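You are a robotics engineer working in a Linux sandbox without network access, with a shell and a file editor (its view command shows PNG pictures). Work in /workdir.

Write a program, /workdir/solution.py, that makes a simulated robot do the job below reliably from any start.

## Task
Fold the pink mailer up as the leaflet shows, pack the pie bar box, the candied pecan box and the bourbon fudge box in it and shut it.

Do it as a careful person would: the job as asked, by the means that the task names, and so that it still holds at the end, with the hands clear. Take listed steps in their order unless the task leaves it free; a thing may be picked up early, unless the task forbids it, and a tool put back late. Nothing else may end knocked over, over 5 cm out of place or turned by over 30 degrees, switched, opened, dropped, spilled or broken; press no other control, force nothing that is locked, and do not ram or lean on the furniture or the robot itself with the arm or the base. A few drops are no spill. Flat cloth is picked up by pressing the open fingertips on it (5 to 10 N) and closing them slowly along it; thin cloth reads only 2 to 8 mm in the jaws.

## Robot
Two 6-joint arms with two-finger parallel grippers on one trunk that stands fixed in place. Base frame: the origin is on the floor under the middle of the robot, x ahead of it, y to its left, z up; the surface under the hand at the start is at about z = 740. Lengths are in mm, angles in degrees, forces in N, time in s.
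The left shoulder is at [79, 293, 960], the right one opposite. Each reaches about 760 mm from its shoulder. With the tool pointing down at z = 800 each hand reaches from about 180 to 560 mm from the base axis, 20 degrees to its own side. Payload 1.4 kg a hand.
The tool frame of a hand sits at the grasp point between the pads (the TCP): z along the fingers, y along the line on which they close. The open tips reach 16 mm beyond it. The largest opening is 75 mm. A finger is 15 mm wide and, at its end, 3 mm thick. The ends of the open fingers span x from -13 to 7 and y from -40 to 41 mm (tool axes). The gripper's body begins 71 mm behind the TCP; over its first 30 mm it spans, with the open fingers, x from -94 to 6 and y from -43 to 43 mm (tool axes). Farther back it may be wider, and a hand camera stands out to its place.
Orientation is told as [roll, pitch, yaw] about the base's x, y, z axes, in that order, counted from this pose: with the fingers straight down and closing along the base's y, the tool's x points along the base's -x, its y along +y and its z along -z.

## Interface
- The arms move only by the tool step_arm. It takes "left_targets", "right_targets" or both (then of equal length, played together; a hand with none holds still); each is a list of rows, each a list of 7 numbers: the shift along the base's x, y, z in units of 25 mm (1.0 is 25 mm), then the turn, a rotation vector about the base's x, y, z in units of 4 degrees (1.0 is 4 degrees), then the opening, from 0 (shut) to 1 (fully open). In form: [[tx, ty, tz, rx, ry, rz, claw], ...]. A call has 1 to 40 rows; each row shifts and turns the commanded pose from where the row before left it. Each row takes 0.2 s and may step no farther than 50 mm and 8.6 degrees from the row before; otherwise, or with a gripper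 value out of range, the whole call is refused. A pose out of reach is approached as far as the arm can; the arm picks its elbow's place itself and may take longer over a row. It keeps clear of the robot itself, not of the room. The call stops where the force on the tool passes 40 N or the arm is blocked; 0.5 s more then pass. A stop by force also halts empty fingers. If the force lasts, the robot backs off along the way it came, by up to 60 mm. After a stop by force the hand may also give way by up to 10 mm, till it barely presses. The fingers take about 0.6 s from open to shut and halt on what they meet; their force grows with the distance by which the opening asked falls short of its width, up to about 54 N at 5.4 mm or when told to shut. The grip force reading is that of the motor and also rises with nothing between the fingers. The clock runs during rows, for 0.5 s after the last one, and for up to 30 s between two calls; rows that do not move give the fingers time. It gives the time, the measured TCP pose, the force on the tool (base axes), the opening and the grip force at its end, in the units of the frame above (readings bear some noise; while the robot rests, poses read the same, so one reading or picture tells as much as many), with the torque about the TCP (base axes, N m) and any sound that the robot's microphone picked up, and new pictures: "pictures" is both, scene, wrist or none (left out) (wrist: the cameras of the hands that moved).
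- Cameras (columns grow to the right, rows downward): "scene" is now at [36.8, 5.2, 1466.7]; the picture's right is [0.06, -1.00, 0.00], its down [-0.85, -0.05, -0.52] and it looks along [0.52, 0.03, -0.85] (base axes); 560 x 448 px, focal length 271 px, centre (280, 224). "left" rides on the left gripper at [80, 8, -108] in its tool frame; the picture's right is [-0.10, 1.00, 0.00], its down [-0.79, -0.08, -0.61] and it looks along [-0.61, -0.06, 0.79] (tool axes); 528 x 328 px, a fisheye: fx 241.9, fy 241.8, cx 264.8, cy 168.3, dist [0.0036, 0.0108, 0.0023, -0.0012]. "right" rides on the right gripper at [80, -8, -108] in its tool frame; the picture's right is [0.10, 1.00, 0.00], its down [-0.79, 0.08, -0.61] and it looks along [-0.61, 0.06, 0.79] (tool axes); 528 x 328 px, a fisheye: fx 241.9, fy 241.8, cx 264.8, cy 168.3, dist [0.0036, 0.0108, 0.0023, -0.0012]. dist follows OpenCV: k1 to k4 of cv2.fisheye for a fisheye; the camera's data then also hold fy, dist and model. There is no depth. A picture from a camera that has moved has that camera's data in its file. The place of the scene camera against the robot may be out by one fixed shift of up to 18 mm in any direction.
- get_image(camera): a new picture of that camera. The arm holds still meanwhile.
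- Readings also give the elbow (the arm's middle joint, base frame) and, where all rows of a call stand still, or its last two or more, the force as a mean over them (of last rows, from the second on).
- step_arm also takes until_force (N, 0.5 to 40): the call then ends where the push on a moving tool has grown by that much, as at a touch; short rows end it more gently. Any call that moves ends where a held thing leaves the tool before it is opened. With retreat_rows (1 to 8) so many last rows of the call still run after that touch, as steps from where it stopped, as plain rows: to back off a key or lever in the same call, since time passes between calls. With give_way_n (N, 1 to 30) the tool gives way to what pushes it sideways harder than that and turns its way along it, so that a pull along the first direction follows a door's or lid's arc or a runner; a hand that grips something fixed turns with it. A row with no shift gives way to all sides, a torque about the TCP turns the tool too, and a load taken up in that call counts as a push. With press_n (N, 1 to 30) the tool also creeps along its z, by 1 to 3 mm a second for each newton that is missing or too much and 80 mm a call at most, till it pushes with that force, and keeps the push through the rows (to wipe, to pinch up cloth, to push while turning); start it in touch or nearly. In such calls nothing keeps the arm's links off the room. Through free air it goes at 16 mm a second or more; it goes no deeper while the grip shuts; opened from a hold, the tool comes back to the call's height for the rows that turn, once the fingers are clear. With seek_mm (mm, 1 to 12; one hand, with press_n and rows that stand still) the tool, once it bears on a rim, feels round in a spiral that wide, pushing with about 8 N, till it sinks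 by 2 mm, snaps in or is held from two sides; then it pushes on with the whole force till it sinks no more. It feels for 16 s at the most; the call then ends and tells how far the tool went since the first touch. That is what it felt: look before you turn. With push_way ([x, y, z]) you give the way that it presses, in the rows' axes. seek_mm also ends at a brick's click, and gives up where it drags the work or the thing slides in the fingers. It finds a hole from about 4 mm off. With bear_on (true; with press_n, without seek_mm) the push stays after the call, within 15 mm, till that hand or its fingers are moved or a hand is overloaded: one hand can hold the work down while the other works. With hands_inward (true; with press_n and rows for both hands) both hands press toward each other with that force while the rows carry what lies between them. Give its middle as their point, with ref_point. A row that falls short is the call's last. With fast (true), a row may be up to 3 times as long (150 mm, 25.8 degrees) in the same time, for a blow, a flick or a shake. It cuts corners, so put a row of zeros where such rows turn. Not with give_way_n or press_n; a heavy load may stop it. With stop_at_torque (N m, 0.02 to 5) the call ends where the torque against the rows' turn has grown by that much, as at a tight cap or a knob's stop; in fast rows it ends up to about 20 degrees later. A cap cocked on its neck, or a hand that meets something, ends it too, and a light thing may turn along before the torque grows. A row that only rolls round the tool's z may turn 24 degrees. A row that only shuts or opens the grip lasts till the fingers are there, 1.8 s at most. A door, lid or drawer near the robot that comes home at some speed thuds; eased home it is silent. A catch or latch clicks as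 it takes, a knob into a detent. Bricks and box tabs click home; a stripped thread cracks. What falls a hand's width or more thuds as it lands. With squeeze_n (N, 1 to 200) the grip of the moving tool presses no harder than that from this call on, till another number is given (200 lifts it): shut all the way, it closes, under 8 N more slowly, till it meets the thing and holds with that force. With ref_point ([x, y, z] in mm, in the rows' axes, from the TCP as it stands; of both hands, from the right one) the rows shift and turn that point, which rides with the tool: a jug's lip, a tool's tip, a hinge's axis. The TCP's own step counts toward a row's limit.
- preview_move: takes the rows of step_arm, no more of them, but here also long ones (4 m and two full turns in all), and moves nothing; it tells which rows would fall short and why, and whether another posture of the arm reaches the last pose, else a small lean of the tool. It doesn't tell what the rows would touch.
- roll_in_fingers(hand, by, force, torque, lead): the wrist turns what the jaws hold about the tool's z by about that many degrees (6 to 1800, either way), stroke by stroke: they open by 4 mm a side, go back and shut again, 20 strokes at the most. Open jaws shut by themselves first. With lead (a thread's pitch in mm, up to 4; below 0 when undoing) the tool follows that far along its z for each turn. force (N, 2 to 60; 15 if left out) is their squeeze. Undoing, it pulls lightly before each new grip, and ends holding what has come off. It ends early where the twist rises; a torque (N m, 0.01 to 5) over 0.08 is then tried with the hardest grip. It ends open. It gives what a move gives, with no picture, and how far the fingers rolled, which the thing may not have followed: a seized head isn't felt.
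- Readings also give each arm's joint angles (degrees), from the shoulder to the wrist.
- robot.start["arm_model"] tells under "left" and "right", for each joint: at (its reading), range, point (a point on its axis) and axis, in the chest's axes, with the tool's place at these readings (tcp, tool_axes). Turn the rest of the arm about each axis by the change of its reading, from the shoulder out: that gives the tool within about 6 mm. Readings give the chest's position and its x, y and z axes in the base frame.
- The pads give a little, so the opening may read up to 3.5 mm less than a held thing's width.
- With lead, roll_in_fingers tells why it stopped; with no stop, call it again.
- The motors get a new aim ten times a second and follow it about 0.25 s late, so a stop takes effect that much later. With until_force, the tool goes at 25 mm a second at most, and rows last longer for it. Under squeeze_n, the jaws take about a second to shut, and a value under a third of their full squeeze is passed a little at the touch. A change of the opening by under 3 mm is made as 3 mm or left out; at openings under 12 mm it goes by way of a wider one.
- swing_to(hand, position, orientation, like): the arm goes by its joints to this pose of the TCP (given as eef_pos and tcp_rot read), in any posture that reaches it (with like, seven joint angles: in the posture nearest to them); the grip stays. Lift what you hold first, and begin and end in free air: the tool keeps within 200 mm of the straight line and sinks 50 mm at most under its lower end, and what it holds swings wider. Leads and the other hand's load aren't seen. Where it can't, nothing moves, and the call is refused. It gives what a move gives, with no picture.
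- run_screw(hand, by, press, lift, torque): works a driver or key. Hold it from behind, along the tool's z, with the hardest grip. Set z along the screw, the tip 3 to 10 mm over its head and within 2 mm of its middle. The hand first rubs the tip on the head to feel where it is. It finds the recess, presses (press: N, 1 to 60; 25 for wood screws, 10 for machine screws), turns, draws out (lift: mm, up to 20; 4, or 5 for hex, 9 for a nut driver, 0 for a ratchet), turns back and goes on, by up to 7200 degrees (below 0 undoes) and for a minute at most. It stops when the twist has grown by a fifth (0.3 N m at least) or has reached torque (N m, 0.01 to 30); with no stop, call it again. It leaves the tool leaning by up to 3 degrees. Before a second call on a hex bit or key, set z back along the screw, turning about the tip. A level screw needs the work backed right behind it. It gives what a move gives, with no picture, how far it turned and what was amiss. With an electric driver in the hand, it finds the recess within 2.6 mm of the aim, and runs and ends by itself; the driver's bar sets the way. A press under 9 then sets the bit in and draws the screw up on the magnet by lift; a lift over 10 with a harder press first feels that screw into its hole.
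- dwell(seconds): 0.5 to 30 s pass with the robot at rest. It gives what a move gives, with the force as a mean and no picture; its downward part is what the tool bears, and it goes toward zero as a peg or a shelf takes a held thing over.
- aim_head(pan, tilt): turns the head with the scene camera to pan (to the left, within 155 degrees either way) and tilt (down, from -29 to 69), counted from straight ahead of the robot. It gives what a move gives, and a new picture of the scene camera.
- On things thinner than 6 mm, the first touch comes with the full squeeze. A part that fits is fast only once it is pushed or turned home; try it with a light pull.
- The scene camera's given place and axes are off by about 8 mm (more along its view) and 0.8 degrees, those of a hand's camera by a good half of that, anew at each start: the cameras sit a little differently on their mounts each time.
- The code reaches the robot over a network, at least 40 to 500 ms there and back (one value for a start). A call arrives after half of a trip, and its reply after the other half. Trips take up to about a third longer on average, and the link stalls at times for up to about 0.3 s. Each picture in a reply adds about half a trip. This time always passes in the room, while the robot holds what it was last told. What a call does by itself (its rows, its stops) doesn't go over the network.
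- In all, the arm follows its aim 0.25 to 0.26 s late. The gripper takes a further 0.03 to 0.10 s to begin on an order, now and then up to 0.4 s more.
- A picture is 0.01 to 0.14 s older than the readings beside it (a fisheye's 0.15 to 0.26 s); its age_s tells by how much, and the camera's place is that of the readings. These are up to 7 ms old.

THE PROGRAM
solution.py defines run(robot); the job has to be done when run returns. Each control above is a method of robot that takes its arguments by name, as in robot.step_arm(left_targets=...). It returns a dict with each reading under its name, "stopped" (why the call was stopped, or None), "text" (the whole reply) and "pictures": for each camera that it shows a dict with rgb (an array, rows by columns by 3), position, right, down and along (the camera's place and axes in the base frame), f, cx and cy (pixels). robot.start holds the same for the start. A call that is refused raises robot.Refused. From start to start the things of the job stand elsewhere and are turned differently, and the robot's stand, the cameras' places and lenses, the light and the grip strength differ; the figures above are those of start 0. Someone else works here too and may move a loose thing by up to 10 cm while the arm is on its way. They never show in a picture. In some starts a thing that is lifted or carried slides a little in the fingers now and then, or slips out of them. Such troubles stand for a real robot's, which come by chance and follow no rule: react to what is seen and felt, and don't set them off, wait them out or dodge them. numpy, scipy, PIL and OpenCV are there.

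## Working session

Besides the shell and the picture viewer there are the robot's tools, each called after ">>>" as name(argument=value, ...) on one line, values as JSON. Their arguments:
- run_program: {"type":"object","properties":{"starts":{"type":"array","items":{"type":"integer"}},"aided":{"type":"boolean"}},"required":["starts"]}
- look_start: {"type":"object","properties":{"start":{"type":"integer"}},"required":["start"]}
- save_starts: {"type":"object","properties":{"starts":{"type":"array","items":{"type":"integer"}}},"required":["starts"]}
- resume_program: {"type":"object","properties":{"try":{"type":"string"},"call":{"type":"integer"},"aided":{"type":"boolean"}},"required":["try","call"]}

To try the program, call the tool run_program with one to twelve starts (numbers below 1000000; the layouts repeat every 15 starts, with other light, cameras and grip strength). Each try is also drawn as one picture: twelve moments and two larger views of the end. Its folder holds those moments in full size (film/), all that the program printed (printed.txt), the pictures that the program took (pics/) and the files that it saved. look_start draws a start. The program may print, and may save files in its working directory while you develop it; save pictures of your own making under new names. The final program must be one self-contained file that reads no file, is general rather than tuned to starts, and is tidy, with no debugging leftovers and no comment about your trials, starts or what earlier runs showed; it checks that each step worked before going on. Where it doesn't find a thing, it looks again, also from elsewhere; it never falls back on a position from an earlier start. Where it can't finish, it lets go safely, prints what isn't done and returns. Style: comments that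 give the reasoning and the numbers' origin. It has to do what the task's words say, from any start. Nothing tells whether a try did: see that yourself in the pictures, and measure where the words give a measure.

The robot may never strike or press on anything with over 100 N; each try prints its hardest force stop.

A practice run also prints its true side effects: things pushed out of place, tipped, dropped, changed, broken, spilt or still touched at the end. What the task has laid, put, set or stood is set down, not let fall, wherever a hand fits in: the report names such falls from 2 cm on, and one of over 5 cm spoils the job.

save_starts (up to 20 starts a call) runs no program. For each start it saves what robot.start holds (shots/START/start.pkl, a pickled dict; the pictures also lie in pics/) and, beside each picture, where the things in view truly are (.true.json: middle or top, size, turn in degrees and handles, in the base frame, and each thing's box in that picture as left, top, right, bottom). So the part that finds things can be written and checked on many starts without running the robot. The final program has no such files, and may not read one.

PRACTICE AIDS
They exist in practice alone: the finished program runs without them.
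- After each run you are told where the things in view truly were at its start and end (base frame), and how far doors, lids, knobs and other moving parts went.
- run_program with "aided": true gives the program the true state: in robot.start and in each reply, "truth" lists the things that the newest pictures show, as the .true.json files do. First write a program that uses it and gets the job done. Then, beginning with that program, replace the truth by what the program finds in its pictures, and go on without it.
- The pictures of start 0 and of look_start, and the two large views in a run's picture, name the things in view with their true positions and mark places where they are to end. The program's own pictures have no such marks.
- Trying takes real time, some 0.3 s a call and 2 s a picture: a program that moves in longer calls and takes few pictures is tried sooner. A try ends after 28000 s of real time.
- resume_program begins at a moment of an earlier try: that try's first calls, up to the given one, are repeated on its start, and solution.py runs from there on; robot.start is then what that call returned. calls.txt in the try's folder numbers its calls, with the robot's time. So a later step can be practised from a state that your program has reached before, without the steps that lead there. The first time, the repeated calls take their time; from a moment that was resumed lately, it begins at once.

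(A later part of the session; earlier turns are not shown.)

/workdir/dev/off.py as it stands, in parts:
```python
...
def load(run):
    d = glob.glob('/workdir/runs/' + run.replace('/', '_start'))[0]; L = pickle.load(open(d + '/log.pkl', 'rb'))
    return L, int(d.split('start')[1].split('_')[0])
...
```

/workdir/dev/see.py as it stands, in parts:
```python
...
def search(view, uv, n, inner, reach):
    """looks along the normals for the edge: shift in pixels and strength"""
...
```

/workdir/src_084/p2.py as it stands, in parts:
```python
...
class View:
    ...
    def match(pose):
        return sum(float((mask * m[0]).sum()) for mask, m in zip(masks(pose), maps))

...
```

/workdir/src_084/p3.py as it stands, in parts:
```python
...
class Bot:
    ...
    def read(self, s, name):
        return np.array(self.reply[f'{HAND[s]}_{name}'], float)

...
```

```bash
cd /workdir && sed -n '/^def find_good/q;p' src/p2.py
```

```text
# --------------------------------------------------------------------------------------- vision


class View:
    """One picture with its camera: place p and axes R (right, down, along) in the base frame."""

    def __init__(self, picture, p, R):
        self.p, self.R = p, R
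        self.f = V(picture['f'], picture.get('fy', picture['f']))
        self.centre = V(picture['cx'], picture['cy'])
        self.dist = picture.get('dist')
        rgb = np.asarray(picture['rgb'])
        self.size = V(rgb.shape[1], rgb.shape[0])
        # Differences of log colours depend little on shading; the 12 keeps dark pixels from being noisy.
        self.log = np.log(cv2.GaussianBlur(rgb.astype(np.float32), (0, 0), .7) + 12)
        self.pink = (self.log[..., 0] + self.log[..., 2]) / 2 - self.log[..., 1]
        self.glare = (rgb[..., 0] > 226) & (rgb[..., 2] > 208)      # overexposed card is as white as a wall
        self.hidden = np.zeros(rgb.shape[:2], np.uint8)
        if self.dist is not None:       # the black corners of a fisheye picture
            black = cv2.morphologyEx((rgb.max(2) < 14).astype(np.uint8), cv2.MORPH_OPEN, np.ones((5, 5)))
            self.hidden = cv2.dilate(black, np.ones((9, 9)))
        self.card = None

    def _bend(self, t):
        return 1 + t * t * np.polyval(np.asarray(self.dist)[::-1], t * t)

    def project(self, P):
        d = (P - self.p) @ self.R
        if self.dist is None:
            return self.centre + self.f * d[..., :2] / np.maximum(d[..., 2:], 20)
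        r = np.linalg.norm(d[..., :2], axis=-1, keepdims=True) + 1e-9
        t = np.arctan2(r, d[..., 2:])
        return self.centre + self.f * d[..., :2] / r * t * self._bend(np.minimum(t, 1.6))

    def rays(self, uv):
        xy = (uv - self.centre) / self.f
        r = np.linalg.norm(xy, axis=-1, keepdims=True) + 1e-9
        t = np.arctan(r) if self.dist is None else r / self._bend(r / self._bend(r))
        return np.concatenate([xy / r * np.sin(t), np.cos(t)], -1) @ self.R.T

    @staticmethod
    def pick(image, uv, outside=0):
        """The image's values at the pixels uv."""
        grid = uv.astype(np.float32).reshape(len(uv), -1, 2)
        values = cv2.remap(image, grid, None, cv2.INTER_LINEAR, borderValue=outside)
        return values.reshape(*uv.shape[:-1], *image.shape[2:])

    def fill(self, outlines, hull=False):
        """Mask of the polygons (or of their convex hulls) whose corners are given in the base frame."""
        mask = np.zeros_like(self.hidden)
        for outline in outlines:
            uv = np.round(self.project(outline) * 8).astype(np.int32)
            cv2.fillPoly(mask, [cv2.convexHull(uv) if hull else uv], 1, shift=3)
        return mask

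    def hide(self, solids):
        """Leaves out what these convex solids cover, and rates every other pixel from -1 to 1 for card."""
        ahead = [P[(P - self.p) @ self.R[:, 2] > 20] for P in solids]
        self.hidden |= cv2.dilate(self.fill([P for P in ahead if len(P) > 2], hull=True), np.ones((5, 5)))
        # Wood is the least pink large surface; the card lies 0.16 to 0.28 above it, grey 0.04.
        wood = np.percentile(self.pink[self.hidden == 0], 20)
        self.card = np.clip((self.pink - wood - .11) / .04, self.glare - np.float32(1), 1) * (self.hidden == 0)


def cuboid(lo, hi):
    return np.array([(x, y, z) for x in (lo[0], hi[0]) for y in (lo[1], hi[1]) for z in (lo[2], hi[2])], float)


def arm_solids(arm, q, width, own_camera):
    """Convex solids round an arm; its own camera sees only the gripper."""
    p, R, joints, _ = arm.fk(q)
    # A finger widens from its tip to its carriage, by 45 degrees on the tool's -x side.
    finger = np.vstack([cuboid((-8, -2, 18), (9, 5, 18)), cuboid((-58, -2, -34), (10, 27, -34)),
                        cuboid((-96, -2, -66), (10, 29, -50))]) + (0, width / 2, 0)
    parts = [finger, finger * (1, -1, 1), cuboid((-96, -45, -90), (10, 45, -54))]
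    if own_camera:
        return [P @ R.T + p for P in parts]
    parts += [cuboid((-80, -36, -200), (-8, 36, -86)), cuboid((-10, -22, -140), (104, 22, -104))]
    ball = np.vstack([cuboid((-.6,) * 3, (.6,) * 3), np.eye(3), -np.eye(3)])
    links = [np.vstack([joints[i] + r * ball, joints[i + 1] + r * ball])
             for i, r in ((1, 70), (2, 60), (3, 62), (4, 50))]
    return [P @ R.T + p for P in parts] + links


PLATE = cuboid((0, -420, 850), (165, 420, 890))         # the plate that the arms stand on


def _outlines():
    """Points every 6 mm along each panel's outline with outward normals, and each panel's convex hull."""
    panel, points, normals, hulls = [], [], [], []
    for k, name in enumerate(NAMES):
        corners = np.array(PANELS[name][3], np.float32)
        if cv2.contourArea(corners, True) < 0:
            corners = corners[::-1]
        for a, b in zip(corners, np.roll(corners, -1, 0)):
            n = max(1, round(np.linalg.norm(b - a) / 6))
            along = unit(b - a)
            for t in (np.arange(n) + .5) / n:
                panel.append(k)
                points.append((*(a + t * (b - a)), 0))
                normals.append((along[1], -along[0], 0))
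        hull = cv2.convexHull(corners)[:, 0].astype(float)
        out = np.array([unit(e)[::-1] * (1, -1) for e in np.roll(hull, -1, 0) - hull])
        hulls.append((out.T, (out * hull).sum(1)))
    return np.array(panel), np.array(points, float), np.array(normals, float), hulls


EDGE_PANEL, EDGE_POINT, EDGE_NORMAL, HULLS = _outlines()
EDGE_SPLIT = np.flatnonzero(np.diff(EDGE_PANEL)) + 1
MOVES = np.eye(len(NAMES), dtype=bool)                  # MOVES[k, j]: panel k swings with crease j
for _k in range(1, len(NAMES)):
    MOVES[_k] |= MOVES[PARENT[_k]]


def outline_points(Rs, ts):
    return np.einsum('nij,nj->ni', Rs[EDGE_PANEL], EDGE_POINT) + ts[EDGE_PANEL]


def outlines(box):
    return np.split(outline_points(*box.frames()), EDGE_SPLIT)


def overlap(views, box):
    """Card pixels less other pixels inside the mailer's silhouette, summed over the views."""
    polygons = outlines(box)
    return sum(float(np.vdot(view.fill(polygons).astype(np.float32), view.card)) for view in views)


def cast(Rs, ts, eye, rays):
    """Distance along each ray to the first panel that it meets, and that panel (-1: none)."""
    far, hit = np.full(len(rays), np.inf), np.full(len(rays), -1)
    for k, (R, t, (normals, reach)) in enumerate(zip(Rs, ts, HULLS)):
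        o, d = (eye - t) @ R, rays @ R
        u = (np.sign(o[2]) * CARD / 2 - o[2]) / (d[:, 2] + 1e-12)
        met = (u > 0) & (u < far) & ((o[:2] + u[:, None] * d[:, :2]) @ normals < reach + .4).all(1)
        far[met], hit[met] = u[met], k
    return far, hit


def visible_edges(view, Rs, ts):
    """Outline points that the view shows: place, pixel, outward normal, panel, whether card lies behind."""
    R = Rs[EDGE_PANEL]
    X = outline_points(Rs, ts)
    facing = ((view.p - X) * R[:, :, 2]).sum(1)
    X = X + np.sign(facing)[:, None] * R[:, :, 2] * CARD / 2
    out = np.einsum('nij,nj->ni', R, EDGE_NORMAL)
    uv, distance = view.project(X), np.linalg.norm(X - view.p, axis=1)
    along = view.project(X + np.cross(R[:, :, 2], out)) - uv
    n = along[:, ::-1] * (1, -1) / (np.linalg.norm(along, axis=1, keepdims=True) + 1e-9)
    n *= np.sign((n * (view.project(X + out) - uv)).sum(1))[:, None]
    far, hit = cast(Rs, ts, view.p, view.rays(np.clip(np.r_[uv - 1.5 * n, uv + 2.5 * n], 0, view.size)))
    inside, beyond = np.split(hit, 2)
    flush = (abs((R[:, :, 2] * Rs[beyond, :, 2]).sum(1)) > .97) & (far[len(X):] < distance + 12)
    shown = ((inside == EDGE_PANEL) & ~flush & (abs(facing) > .06 * distance)
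             & (uv > 4).all(1) & (uv < view.size - 5).all(1) & (view.pick(view.hidden, uv, 1) == 0))
    return X[shown], uv[shown], n[shown], EDGE_PANEL[shown], beyond[shown] >= 0


def seek_edges(view, uv, n, inner, reach):
    """Looks along the normals for the edge; gives its offset in pixels and its strength.

    Against the table an edge is a drop in pinkness; against other card it is a step in brightness."""
    steps = np.arange(-reach - 2, reach + 3.)
    line = uv[:, None] + steps[:, None] * n[:, None]

    def drop(image):
        p = view.pick(image, line)
        return (p[:, :-4] + p[:, 1:-3] - p[:, 3:-1] - p[:, 4:]) / 2

    r = drop(view.pink) / .2
    r = np.where(inner[:, None], np.maximum(r, abs(drop(view.log[..., 0])) / .3), r)
    hidden = view.pick(view.hidden, line, 1) > 0
    r[hidden[:, :-4] | hidden[:, 4:]] = 0
    near = np.exp(-.5 * (steps[2:-2] / reach) ** 2)
    i = ((np.minimum(r, 1) + .2 * r) * near)[:, 1:-1].argmax(1) + 1
    a, b, c = (r[np.arange(len(i)), i + k] for k in (-1, 0, 1))
    return steps[2:-2][i] + np.clip((a - c) / (2 * np.minimum(a - 2 * b + c, -1e-6)), -1, 1), b


def fit_edges(views, box, spread, play, reaches):
    """Robust least squares of the mailer's state and of a small shift of each camera on the edges seen.

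    spread and play are the standard deviations expected of the state and of a camera (mm, degrees).
    Box and views are changed. Gives the edges' information matrix and the share of the silhouette matched."""
    m = len(box.state)
    prior = np.diag(1 / np.r_[spread, np.tile(np.repeat(play, 3), len(views))] ** 2)
    total = np.zeros(len(prior))
    for reach in reaches:
        Rs, ts = box.frames()
        hinges, axes = np.einsum('kij,kj->ki', Rs, HINGE) + ts, np.einsum('kij,kj->ki', Rs, AXIS)
        axes[0] = UP
        rows = []
        for i, view in enumerate(views):
            X, uv, n, panel, inner = visible_edges(view, Rs, ts)
            if not len(X):
                continue
            offset, strength = seek_edges(view, uv, n, inner, reach)
            G = np.stack([((view.project(X + e / 10) - uv) * n).sum(1) * 10 for e in np.eye(3)], 1)
            J = np.zeros((len(X), len(prior)))
            J[:, :2] = G[:, :2]
            J[:, 2:m] = np.radians((np.cross(axes, X[:, None] - hinges) * G[:, None]).sum(2)) * MOVES[panel]
            J[:, m + 6 * i:m + 6 * i + 6] = -np.c_[G, np.radians(np.cross(X - view.p, G))]
            rows.append((J, offset, strength, inner))
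        if not rows:
            return 0 * prior, 0
        J, offset, strength, inner = map(np.concatenate, zip(*rows))
        trust = np.clip((strength - .2) / .3, 0, 1) * np.where(inner, .3, 1) / 4     # 2 px for a good edge
        x = np.zeros(len(prior))
        for k in range(8):
            miss = offset - J @ x
            w = trust / (1 + (miss / max(.8, reach / (2 + 1.2 * k))) ** 2) ** 2
            info = J.T @ (J * w[:, None])
            x = np.linalg.solve(info + prior, J.T @ (w * offset) - prior @ total)
        total += x
        box.state += x[:m]
        for view, d in zip(views, x[m:].reshape(-1, 6)):
            view.p, view.R = view.p + d[:3], rv(*d[3:]) @ view.R
    return info, ((abs(miss) < 1.5) & (strength > .3) & ~inner).sum() / max(40, (~inner).sum())


def spreads(pose, creases):
    return np.r_[pose, pose, pose / 3, np.full(len(NAMES) - 1, creases)]


def climb(score, x, steps, halvings):
    """Coordinate ascent of score from x, in steps that are halved so many times."""
    x, best = V(*x), score(x)
    for size in .5 ** np.arange(halvings + 1):
        for _ in range(12):
            trials = [x + sign * size * d for d in np.diag(steps) for sign in (1, -1)]
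            scores = [score(t) for t in trials]
            if max(scores) <= best:
                break
            x, best = trials[int(np.argmax(scores))], max(scores)
    return x, best


def search_pose(views, box):
    """The mailer's pose from anywhere on the table, for its present shape; views[0] is the scene camera's."""
    view = views[0]
    centres = [P.mean(0) for P in outlines(box.but((0, 0, 0)))]
    probes = np.vstack([c + .75 * (P[::5] - c) for c, P in zip(centres, outlines(box.but((0, 0, 0))))])
    grid = np.array([(x, y, 0) for x in range(220, 700, 15) for y in range(-360, 400, 15)], float)
    card, found = cv2.GaussianBlur(view.card, (0, 0), 1.5), []
    for yaw in range(-180, 180, 10):
        score = view.pick(card, view.project(grid[:, None] + probes @ yawed(yaw).T)).mean(1)
        pose = (*grid[score.argmax(), :2], yaw)
        found.append((overlap(views, box.but(pose)), pose))
    tops = [climb(lambda p: overlap(views, box.but(p)), pose, (12, 12, 4), 2) for _, pose in sorted(found)[-4:]]
    return max(tops, key=lambda top: top[1])[0]


def scan_creases(views, box, names):
    """Tries each named crease over its whole range. The expected angle wins where the views cannot tell."""
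    expected = box.but()
    for name in 2 * list(names):
        low = -70 if name == 'lid' else -30 if 'ear' in name else 0
        trials = [box.but(**{name: a}) for a in (box[name], *np.arange(low, 125, 7.))]
        if name == 'back':      # the lid makes most of the silhouette, so it is also tried pointing as it does
            trials += [trial.but(lid=box['lid'] + box['back'] - trial['back']) for trial in trials[1:]]
        box.state = max(trials, key=lambda trial: overlap(views, trial) - .6 * abs(trial.state - expected.state).sum()).state


def measure(views, expected, creases):
    """The share of the silhouette that is matched, and the mailer's state, from what it is expected to be."""
    found = []
    for names, anywhere in ((creases, False), (NAMES[1:], False), (creases, True)):
        box, cameras = expected.but(), [copy.copy(view) for view in views]
        if anywhere:
            box.state[:3] = search_pose(views, box)
        for _ in range(2):
            box.state[:3] = climb(lambda p: overlap(views, box.but(p)), box.pose, (8, 8, 3), 2)[0]
            scan_creases(views, box, names)
        _, matched = fit_edges(cameras, box, spreads(6, 6), (.8, .25), (7, 5, 4, 3, 2))
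        if not found or matched > found[0] + .03:
            found = matched, box
        if found[0] > .78:
            break
    return found


def lock_on(view, box):
    """Turns a camera that may be off by many degrees until the mailer's silhouette falls on the card."""
    mask, card = (cv2.resize(a.astype(np.float32), None, fx=.25, fy=.25, interpolation=cv2.INTER_AREA)
                  for a in (view.fill(outlines(box)), view.card))
    match = cv2.matchTemplate(np.pad(card, 12), mask, cv2.TM_CCORR)
    du, dv = np.degrees((V(*cv2.minMaxLoc(match)[3]) - 12) * 4 / view.f)
    view.R = view.R @ rv(dv, -du, 0)


GOOD = V(90, 46, 20)                    # length, width and height of each small box
GOODS = ('pie bar', 'candied pecan', 'bourbon fudge')


def good_corners(pose, z=TABLE):
    return cuboid(-GOOD * (.5, .5, 0), GOOD * (.5, .5, 1)) @ yawed(pose[2]).T + (*pose[:2], z)


def colour_map(view, name, box, inside):
    """Rates each pixel from -1 to 1 for the colour of this good, and from 0 to 1 for bare wood.

    Against the wood the pie bar box is redder (pinkness +0.1), the pecan box greener (red -0.3), the fudge box
    lacks blue (yellow +0.5) and the card has more of it (yellow -0.5)."""
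    red, yellow = view.log[..., 0] - view.log[..., 1], view.log[..., 1] - view.log[..., 2]
    shown = (view.hidden == 0) & (cv2.dilate(view.fill(outlines(box)), np.ones((3, 3))) == 0)
    table = view.fill([cuboid((300, -480, TABLE), (680, 540, TABLE))], hull=True).astype(bool) & shown
    red, yellow = red - np.median(red[table]), yellow - np.median(yellow[table])
    rating = {'pie bar': np.min([(red - yellow - .08) / .06, (red + .03) / .04, (yellow + .27) / .05], 0),
              'candied pecan': np.minimum((yellow - red - .09) / .06, (-red - .1) / .06),
              'bourbon fudge': (yellow - .17) / .1}[name]
    if inside:      # only what shows through the mailer's opening; there shaded card is as red as the pie bar box
        wings = [P for panel, P in zip(NAMES, outlines(box)) if 'wing' in panel]
        opening = view.fill([box.to_base(cuboid((-60, -92, 65), (60, 92, 65)))], hull=True)
        shown = (view.hidden == 0) & (opening > view.fill(wings))
        if name == 'pie bar':
            card = np.percentile(yellow[view.fill(outlines(box)) > 0], 35)
            rating = np.min([(yellow - card - .08) / .04, (.25 - yellow) / .1, (red + .03) / .05], 0)
        return np.clip(rating, -1, 1) * shown, np.zeros_like(red)
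    wood = (abs(red) < .06) & (abs(yellow) < .1)
    return np.clip(rating, -1, 1) * shown, np.where(shown, wood, .6).astype(np.float32)
```

```bash
cd /workdir && for s in 11 3 6 17 19; do echo "--- $s"; grep -E " spread:| lower:" runs/084_start$s/trace.txt | cut -c1-110 | sed 's/stopped.*//' | tail -n +3 | head -9; done; python3 - <<'P'
import glob,json
xs=[]
for f in sorted(glob.glob('shots/*/pics/*scene*.true.json')):
    T=json.load(open(f)); T=T if isinstance(T,list) else T.get('things',T)
    print(f.split('/')[1], [ (t['name'][:3],[round(v) for v in t['centre'][:2]]) for t in T if 'centre' in t and ('box' in t['name'] or 'leaf' in t['name'])])
P
```

```text
--- 11
  ! 270 lower:971 
281 lower:971 l[-10,-31,15]F[-1,-0,1]w45 r[-81,-547,211]F[-0,0,0]w0 
  ! 281 lower:971 
284 spread:1509 l[0,3,36]F[0,0,2]w0
285 spread:1510 l[1,2,9]F[1,-1,1]w46
286 spread:1511 l[-55,201,150]F[1,-2,-1]w0
295 lower:971 l[-181,532,210]F[-1,1,0]w0 r[-10,-1,37]F[-1,-0,1]w46 
  ! 295 lower:971 
298 lower:971 l[-181,532,210]F[-0,1,0]w0 r[63,-431,10]F[-1,-0,2]w46 
--- 3
32 lower:971 r[111,-578,11]F[-2,1,6]w46
287 lower:971 l[-11,34,13]F[-0,-0,1]w46 r[-99,-544,211]F[-0,-1,-0]w0 
  ! 287 lower:971 
297 lower:971 l[-10,-30,17]F[-1,-1,2]w45 r[-99,-542,209]F[1,0,-1]w0 
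  ! 297 lower:971 
300 spread:1509 l[-1,-0,36]F[0,-0,0]w0
301 spread:1510 l[-1,0,11]F[-2,3,2]w46
302 spread:1511 l[-56,202,151]F[2,-1,0]w0
321 lower:971 l[-156,536,214]F[-0,-0,-0]w0 r[-8,1,16]F[0,2,2]w46 
--- 6
311 lower:971 l[-12,33,13]F[-2,1,4]w46 r[-109,-548,210]F[-1,1,1]w0 
  ! 311 lower:971 
331 lower:971 l[-6,-31,15]F[-2,1,7]w45
334 spread:1509 l[0,1,39]F[-2,2,1]w0
335 spread:1510 l[1,0,12]F[0,0,0]w46
336 spread:1511 l[-52,199,153]F[2,-1,0]w0
346 lower:971 l[-156,531,213]F[-0,0,-0]w0 r[-9,-1,16]F[-1,1,1]w46 
  ! 346 lower:971 
--- 17
41 lower:971 l[183,603,10]F[-3,-1,2]w46
306 lower:971 l[-10,34,14]F[-1,0,2]w45 r[-89,-545,210]F[-1,-1,0]w0 
  ! 306 lower:971 
317 lower:971 l[-9,-33,15]F[1,-1,2]w45 r[-92,-549,208]F[-0,-0,-1]w0 
  ! 317 lower:971 
321 spread:1509 l[-1,2,38]F[2,-0,-0]w0
322 spread:1510 l[-2,0,11]F[0,0,0]w46
323 spread:1511 l[-57,197,154]F[3,-3,0]w0
332 lower:971 l[-174,526,212]F[-0,0,-0]w0 r[-8,0,16]F[0,-1,2]w46 
--- 19
32 lower:971 l[-245,360,11]F[0,-1,3]w46 r[206,-512,212]F[0,-0,0]w0 
  ! 32 lower:971 
278 lower:971 l[-9,34,18]F[0,-0,0]w46 r[-88,-546,210]F[-0,1,2]w0 
  ! 278 lower:971 
288 lower:971 l[-10,-32,14]F[1,-2,2]w45 r[-86,-545,210]F[-0,0,0]w0 
  ! 288 lower:971 
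292 spread:1509 l[0,-0,36]F[-1,0,1]w0
293 spread:1510 l[0,-0,10]F[-0,0,1]w46
294 spread:1511 l[-56,202,150]F[3,-1,0]w0
0 [('pie', [590, 273]), ('can', [342, 393]), ('bou', [421, -357])]
1 [('pie', [444, 466]), ('can', [369, 318]), ('bou', [318, -193])]
10 [('pie', [452, 451]), ('can', [526, 282]), ('bou', [488, -385])]
11 [('pie', [402, 491]), ('can', [571, 464]), ('bou', [499, -405])]
12 [('pie', [307, 307]), ('can', [537, 256]), ('bou', [426, -349])]
13 [('pie', [409, 417]), ('can', [692, 342]), ('bou', [503, -201])]
14 [('pie', [312, 320]), ('can', [496, 393]), ('bou', [378, -222])]
2 [('pie', [298, 241]), ('can', [446, 277]), ('bou', [596, -369])]
3 [('pie', [598, 341]), ('can', [505, 542]), ('bou', [289, -182])]
4 [('pie', [386, 239]), ('can', [382, 495]), ('bou', [528, -297])]
5 [('pie', [444, 399]), ('can', [618, 373]), ('bou', [423, -327])]
6 [('pie', [303, 427]), ('can', [474, 373]), ('bou', [305, -387])]
7 [('pie', [289, 406]), ('can', [604, 510]), ('bou', [612, -178])]
8 [('pie', [237, 274]), ('can', [506, 309]), ('bou', [277, -392])]
9 [('pie', [375, 321]), ('can', [476, 441]), ('bou', [409, -345])]
```

```bash
cd /workdir && sed -n '/^== 128/,/^== 137/p' runs/084_start12/trace.txt | cut -c1-200; ./m.py 084/12 137s 137l 137r c=3 f=0.8
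```

```text
== 128 carry[] M[431,-6,-1] fr95 ba90 tu50 Lfe-36 Lbe-20 Rfe-36 Rbe-20 | m0.96 e[-1,0,-1]
129 hold_floor:1165 r[-10,-22,59]F[-3,-2,1]w0
130 hold:1145 r[-24,-22,25]F[2,-1,3]w0
131 hold:1146 r[-23,-19,8]F[-2,-2,10]w0
132 hold:1148 r[-27,-23,2]F[-3,-4,26]w0
133 fold_ear:1309 l[-124,135,16]F[-0,0,2]w0
134 fold_ear:1310 l[-38,85,5]F[3,20,1]w0
135 fold_ear:1311 l[-3,200,107]F[-0,-1,-1]w0
136 leave_floor:1171 r[-42,-150,159]F[1,1,0]w0
137 survey:828 l[-109,257,221]F[3,1,-0]w0 r[-25,-246,220]F[-3,1,-1]w0 M[448,-23,-10] tu50 Lfe34 Rfe-36 Rbe-20
137 scan M[451,-18,-9] fr84 Lfe85
137 scan M[451,-20,-10] fr84 Lfe85
== 137 fold_ear[1, -1] M[448,-23,-10] fr95 ba90 tu50 Lfe34 Lbe-20 Rfe-36 Rbe-20 | m0.96 e[-1,-2,-1] Lfe+51
```

View /workdir/tmp/a.png

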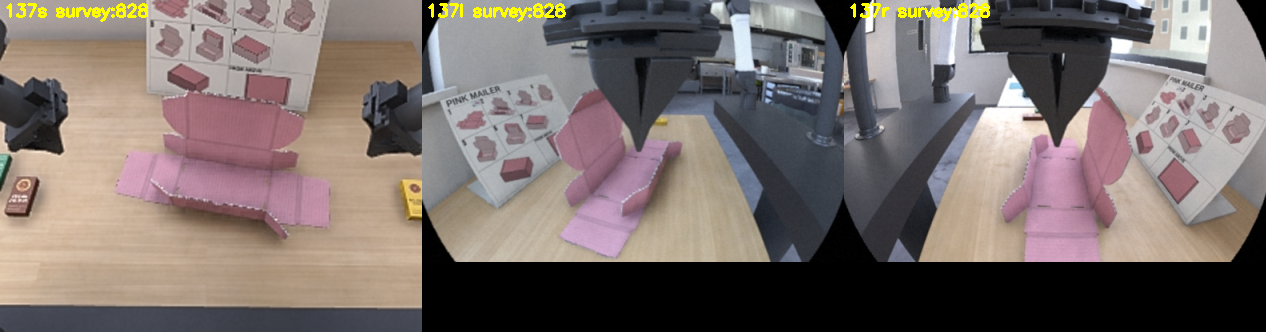

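```bash
cd /workdir && cat > tmp/ears.py <<'P'
import glob,re
for f in sorted(glob.glob('runs/08[234]_start*/trace.txt')):
    L=open(f).read().split('\n'); o=[]
    for i,l in enumerate(L):
        m=re.match(r'== \d+ fold_ear\[(-?1), (-?1)\]( FAILED)? M\[(.*?)\]',l)
        if m:
            s,e=int(m[1]),int(m[2]); n=('L' if s>0 else 'R')+('fe' if e<0 else 'be')
            k=i-1; ls=[]
            while not L[k].startswith('=='):
                if ' fold_ear:' in L[k] or ' hold:' in L[k]: ls.insert(0,L[k])
                k-=1
            M0=[int(v) for v in re.search(r'M\[(.*?)\]',L[k])[1].split(',')]; M1=[int(v) for v in m[4].split(',')]
            a=re.search(n+r'(-?\d+)',l.split('|')[0]); sw=[x for x in ls if 'fold_ear' in x]; h=[x for x in ls if 'hold' in x]
            if e<0 or m[3]: o.append(f"{n}{a[1] if a else '?'} {sw[1].split()[2] if len(sw)>1 else ''} h{re.search(r'F.*?]',h[-1])[0]} d{[b-a for a,b in zip(M0,M1)]}".replace(', ',','))
    print(f[5:-10].replace('_start','/'),' | '.join(o))
P
python3 tmp/ears.py
```

```text
082/10 Lfe86 l[-30,68,24]F[6,6,0]w0 hF[1,1,16] d[11,-6,-9] | Rfe88 r[-43,-65,24]F[2,-1,-2]w0 hF[2,-2,13] d[7,11,6]
082/13 Lfe86 l[-30,69,22]F[7,7,0]w0 hF[-5,-4,26] d[13,-7,-7] | Rfe89 r[-37,-64,22]F[3,-2,-3]w0 hF[3,-1,14] d[10,12,8]
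082/14 Lfe88 l[-43,66,23]F[3,1,-3]w0 hF[3,1,13] d[3,-10,-6] | Rfe88 r[-41,-65,25]F[3,0,-2]w0 hF[1,-1,19] d[8,9,6]
082/2 
082/5 
082/7 Lfe87 l[-42,64,23]F[4,2,-3]w0 hF[0,0,14] d[2,-9,-5] | Rfe90 r[-42,-65,25]F[1,-1,-0]w0 hF[-0,0,19] d[9,8,7]
083/1 Lfe87 l[-34,66,23]F[2,3,-1]w0 hF[2,2,17] d[9,-11,-8] | Rfe91 r[-44,-67,24]F[3,-1,-3]w0 hF[0,-0,18] d[11,8,6] | Lfe87 l[-46,63,23]F[3,-0,-2]w0 hF[3,4,16] d[-7,-3,-1]
083/11 Lfe86 l[-31,68,23]F[6,5,-1]w0 hF[0,0,21] d[11,-9,-7] | Rfe89 r[-43,-64,23]F[4,0,-1]w0 hF[0,-1,15] d[9,10,6]
083/12 Lfe85 l[-27,66,25]F[7,6,-0]w0 hF[-2,-3,25] d[11,-9,-9] | Rfe90 r[-42,-62,24]F[2,0,-0]w0 hF[1,-0,14] d[9,9,6]
083/17 
083/20 Lfe86 l[-40,65,24]F[4,2,-2]w0 hF[3,3,14] d[4,-12,-6] | Rfe90 r[-43,-63,24]F[4,0,-2]w0 hF[1,-1,18] d[10,9,7]
083/24 Lfe86 l[-25,68,22]F[6,6,1]w0 hF[-2,-4,24] d[15,-9,-9] | Rfe88 r[-44,-63,23]F[3,-1,-2]w0 hF[2,-2,14] d[7,9,4]
083/29 Lfe87 l[-43,64,23]F[4,0,-2]w0 hF[1,-1,17] d[5,-9,-5] | Rfe83 r[-42,-66,23]F[1,0,-1]w0 hF[1,-1,17] d[5,3,1]
083/3 Lfe86 l[-31,68,23]F[6,5,-0]w0 hF[-1,-3,23] d[12,-11,-8] | Rfe91 r[-42,-60,24]F[4,-1,-2]w0 hF[-0,0,17] d[11,9,7]
083/6 Lfe87 l[-35,65,21]F[6,4,-2]w0 hF[2,0,16] d[7,-9,-7] | Rfe90 r[-44,-65,22]F[1,-0,0]w0 hF[0,-0,17] d[8,10,6]
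083/8 Lfe84 l[-44,65,24]F[4,1,-2]w0 hF[1,-0,17] d[2,-5,-2] | Rfe82 r[-44,-64,25]F[1,0,-2]w0 hF[2,-1,14] d[-1,2,0]
084/11 Lfe85 l[-45,63,23]F[3,-0,-2]w0 hF[-3,-2,23] d[5,2,0] | Rfe80 r[-46,-65,24]F[3,0,-2]w0 hF[1,-1,15] d[1,1,0]
084/12 Lfe34 l[-38,85,5]F[3,20,1]w0 hF[-3,-4,26] d[17,-17,-9] | Rfe88 r[-43,-64,23]F[3,-1,-2]w0 hF[3,1,17] d[3,12,5]
084/17 Lfe86 l[-33,65,23]F[5,3,-1]w0 hF[1,-3,22] d[8,-9,-7] | Rfe89 r[-43,-65,23]F[3,-1,-2]w0 hF[1,-1,14] d[6,9,5]
084/19 Lfe86 l[-29,69,23]F[7,5,1]w0 hF[-1,-2,24] d[12,-8,-8] | Rfe87 r[-44,-64,24]F[3,-1,-2]w0 hF[2,-1,13] d[4,9,4]
084/3 Lfe86 l[-33,65,25]F[6,5,-0]w0 hF[-0,-1,20] d[9,-10,-8] | Rfe88 r[-42,-66,24]F[3,-1,-3]w0 hF[-1,0,16] d[7,8,5]
084/6 Lfe87 l[-30,69,25]F[7,7,1]w0 hF[-2,-4,23] d[13,-4,-7] | Rfe90 r[-43,-64,24]F[3,-2,-0]w0 hF[-0,0,15] d[9,10,6]
```

```bash
cd /workdir && for f in runs/07[2-9]_start*/trace.txt runs/08*_start*/trace.txt; do grep -B3 -H "FAILED.*not in the hand" $f 2>/dev/null | grep -v "  ! " | cut -c6-150 | sed 's/_start/\//;s/\/trace.txt//'; done 2>/dev/null | head -70
```

```text
076/4-325 pick:924 l[-25,494,11]F[0,1,2]w72
076/4-326 pick:925 l[-25,494,10]F[-1,-0,2]w45
076/4-327 pick:926 l[-23,494,44]F[1,2,-1]w38 r[-125,-543,210]F[-2,1,0]w0 stopped in row 2 (left hand): the held thing left the too
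076/4:  FAILED 327 pack['candied pecan'] FAILED the good is not in the hand, or it met something
081/0-19 pick:931 r[276,281,18]F[6,-8,28]w71
081/0-20 pick:932 r[274,285,13]F[0,0,3]w0
081/0-21 pick:933 r[277,281,44]F[-0,0,-2]w0
081/0:  FAILED 21 park['bourbon fudge'] FAILED the good is not in the hand, or it met something

081/0-290 pick:932 l[-102,385,11]F[-1,-1,-1]w45
081/0-291 pick:933 l[-101,384,45]F[0,0,-2]w46
081/0-292 pack:1430 l[-100,383,46]F[2,1,-0]w34 r[-88,-549,211]F[-1,1,-0]w0 stopped in row 1 (left hand): the held thing left the t
081/0:  FAILED 292 pack['candied pecan'] FAILED the good is not in the hand, or it met something

081/0-300 pick:931 l[-104,375,11]F[-1,0,1]w72
081/0-301 pick:932 l[-103,375,11]F[1,-1,0]w45
081/0-302 pick:933 l[-103,375,44]F[-2,-0,-1]w37 r[-85,-549,211]F[-2,0,-1]w0 stopped in row 2 (left hand): the held thing left the 
081/0:  FAILED 302 pack['candied pecan'] FAILED the good is not in the hand, or it met something
081/9-276 pick:931 l[53,441,13]F[-0,0,1]w71
081/9-277 pick:932 l[53,441,11]F[1,-0,0]w0
081/9-278 pick:933 l[53,441,42]F[0,-0,-2]w0
081/9:  FAILED 278 pack['candied pecan'] FAILED the good is not in the hand, or it met something
082/7-269 pick:947 l[164,501,19]F[-5,0,13]w72
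082/7-270 pick:948 l[163,501,10]F[-0,-0,-0]w0
082/7-271 pick:949 l[162,501,42]F[3,1,-2]w0
082/7:  FAILED 271 pack['candied pecan'] FAILED the good is not in the hand, or it met something
083/8-32 pick:948 l[324,195,18]F[-0,0,10]w71
083/8-33 pick:949 l[323,196,13]F[-2,1,1]w0
083/8-34 pick:950 l[323,195,44]F[-0,-0,-1]w0
083/8:  FAILED 34 park['candied pecan'] FAILED the good is not in the hand, or it met something
084/3-307 pick:953 r[45,-435,11]F[-0,-1,1]w72
084/3-308 pick:954 r[45,-435,10]F[-1,1,-0]w0
084/3-309 pick:955 r[45,-435,43]F[-1,1,-1]w0
084/3:  FAILED 309 pack['bourbon fudge'] FAILED the good is not in the hand, or it met something
084/6-317 pick:953 l[62,421,11]F[-0,1,1]w72
084/6-318 pick:954 l[62,421,10]F[-0,-0,-0]w0
084/6-319 pick:955 l[63,422,44]F[-1,-1,-2]w0
084/6:  FAILED 319 pack['candied pecan'] FAILED the good is not in the hand, or it met something
```

```bash
cd /workdir && cat dev/ev.py; cat tmp/ed.py; cat eq
```

```text
# ev.py RUN/START ... : re-measure every logged survey, print the errors
exec(open('/workdir/dev/off.py').read().replace("__main__","x"))
from multiprocessing import Pool
def cases(run):
    L, st = load(run); out = []
    for i, r in enumerate(L):
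        if 'before' in r and r.get('pictures'):
            snap = next(x['snap'] for x in L[i:] if 'snap' in x); out.append((run, st, r, snap))
    return out
def setup(c):
    run, st, r, snap = c; rb = R0(); rb.start = pickle.load(open(f'/workdir/shots/{st % 15}/start.pkl', 'rb')); b = _Bot(rb); restore(b, snap); b.reply = full(r)
    e = Box(); e.state = r['before'].copy(); return b, e, true_box(r['T']), [TN.get(t['name'][12:]) for t in r.get('truth', [])]
def one(c):
    b, e, tb, seen = setup(c); t = time.time(); m, box = measure(list(b.views().values()), e, c[2]['creases'])
    d = box.state - tb.state; d[:3] -= G['gauge']; d[2] = wrap(d[2])
    return c[0], c[2]['n'], m, d[:3], {n: (d[2 + k], tb[n]) for k, n in enumerate(NAMES) if k and n in seen}, time.time() - t
if sys.argv[0].endswith('ev.py'):
    cv2.setNumThreads(1); C = sum((cases(a) for a in sys.argv[1:]), []); R = Pool(2).map(one, C); E = {}
    for run, n, m, p, d, t in R:
        for k, (v, _) in d.items(): E.setdefault(k.replace('left ', '').replace('right ', ''), []).append(v)
        bad = [f'{short(k)}{t:.0f}{v:+.0f}' for k, (v, t) in d.items() if abs(v) > 12 and 'top' not in k and 'inner' not in k and not ('ear' in k and t < 0)]
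        if bad or abs(p).max() > 4.5: print(run, n, f'm{m:.2f}', fmt(p), *bad)
    print(len(R), 'surveys', f't{np.mean([r[5] for r in R]):.1f}/{max(r[5] for r in R):.1f}', *[f'{k}:{np.median(v):.0f}/{np.percentile(np.abs(v), 90):.0f}' for k, v in E.items()], 'm', np.percentile([r[2] for r in R], [2, 10, 50]).round(2).tolist())
def sub(f,a,b):
    f='/workdir/src/'+f+'.py'; s=open(f).read(); assert s.count(a)==1,(f,a,s.count(a)); open(f,'w').write(s.replace(a,b))
def cut(f,a,b,new):
    f='/workdir/src/'+f+'.py'; s=open(f).read(); i=s.index(a); j=s.index(b,i) if b else len(s); open(f,'w').write(s[:i]+new+s[j:])
#!/bin/bash
# eq RUN/START [from] : survey lines, only the changed panels
python3 - "$@" <<'P'
import sys,re
a=int(sys.argv[2]) if len(sys.argv)>2 else 0; b=int(sys.argv[3]) if len(sys.argv)>3 else 9999; old={}
for l in open('/workdir/runs/'+sys.argv[1].replace('/','_start')+'/trace.txt'):
    if not l.startswith('=='): continue
    m=re.match(r'== (\d+) (.*?) ?(M\[.*?\](?:t\d+)?) (.*)\| (.*)',l); cur={k:int(v) for k,v in re.findall(r'([A-Za-z]+)(-?\d+)',m[4])}
    ch=' '.join(f'{k}{cur.get(k,0)}' for k in {**old,**cur} if abs(cur.get(k,0)-old.get(k,0))>2); old={k:(cur.get(k,0) if abs(cur.get(k,0)-old.get(k,0))>2 else old.get(k,0)) for k in {**old,**cur}}
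    if a<=int(m[1])<=b: print(m[1],m[2].replace('[]','').replace(' ','')[:20],m[3][1:],ch,'|',re.sub(r'e\[-?[0-2],-?[0-2],-?[0-1]\]','',m[5])[2:])
P
```

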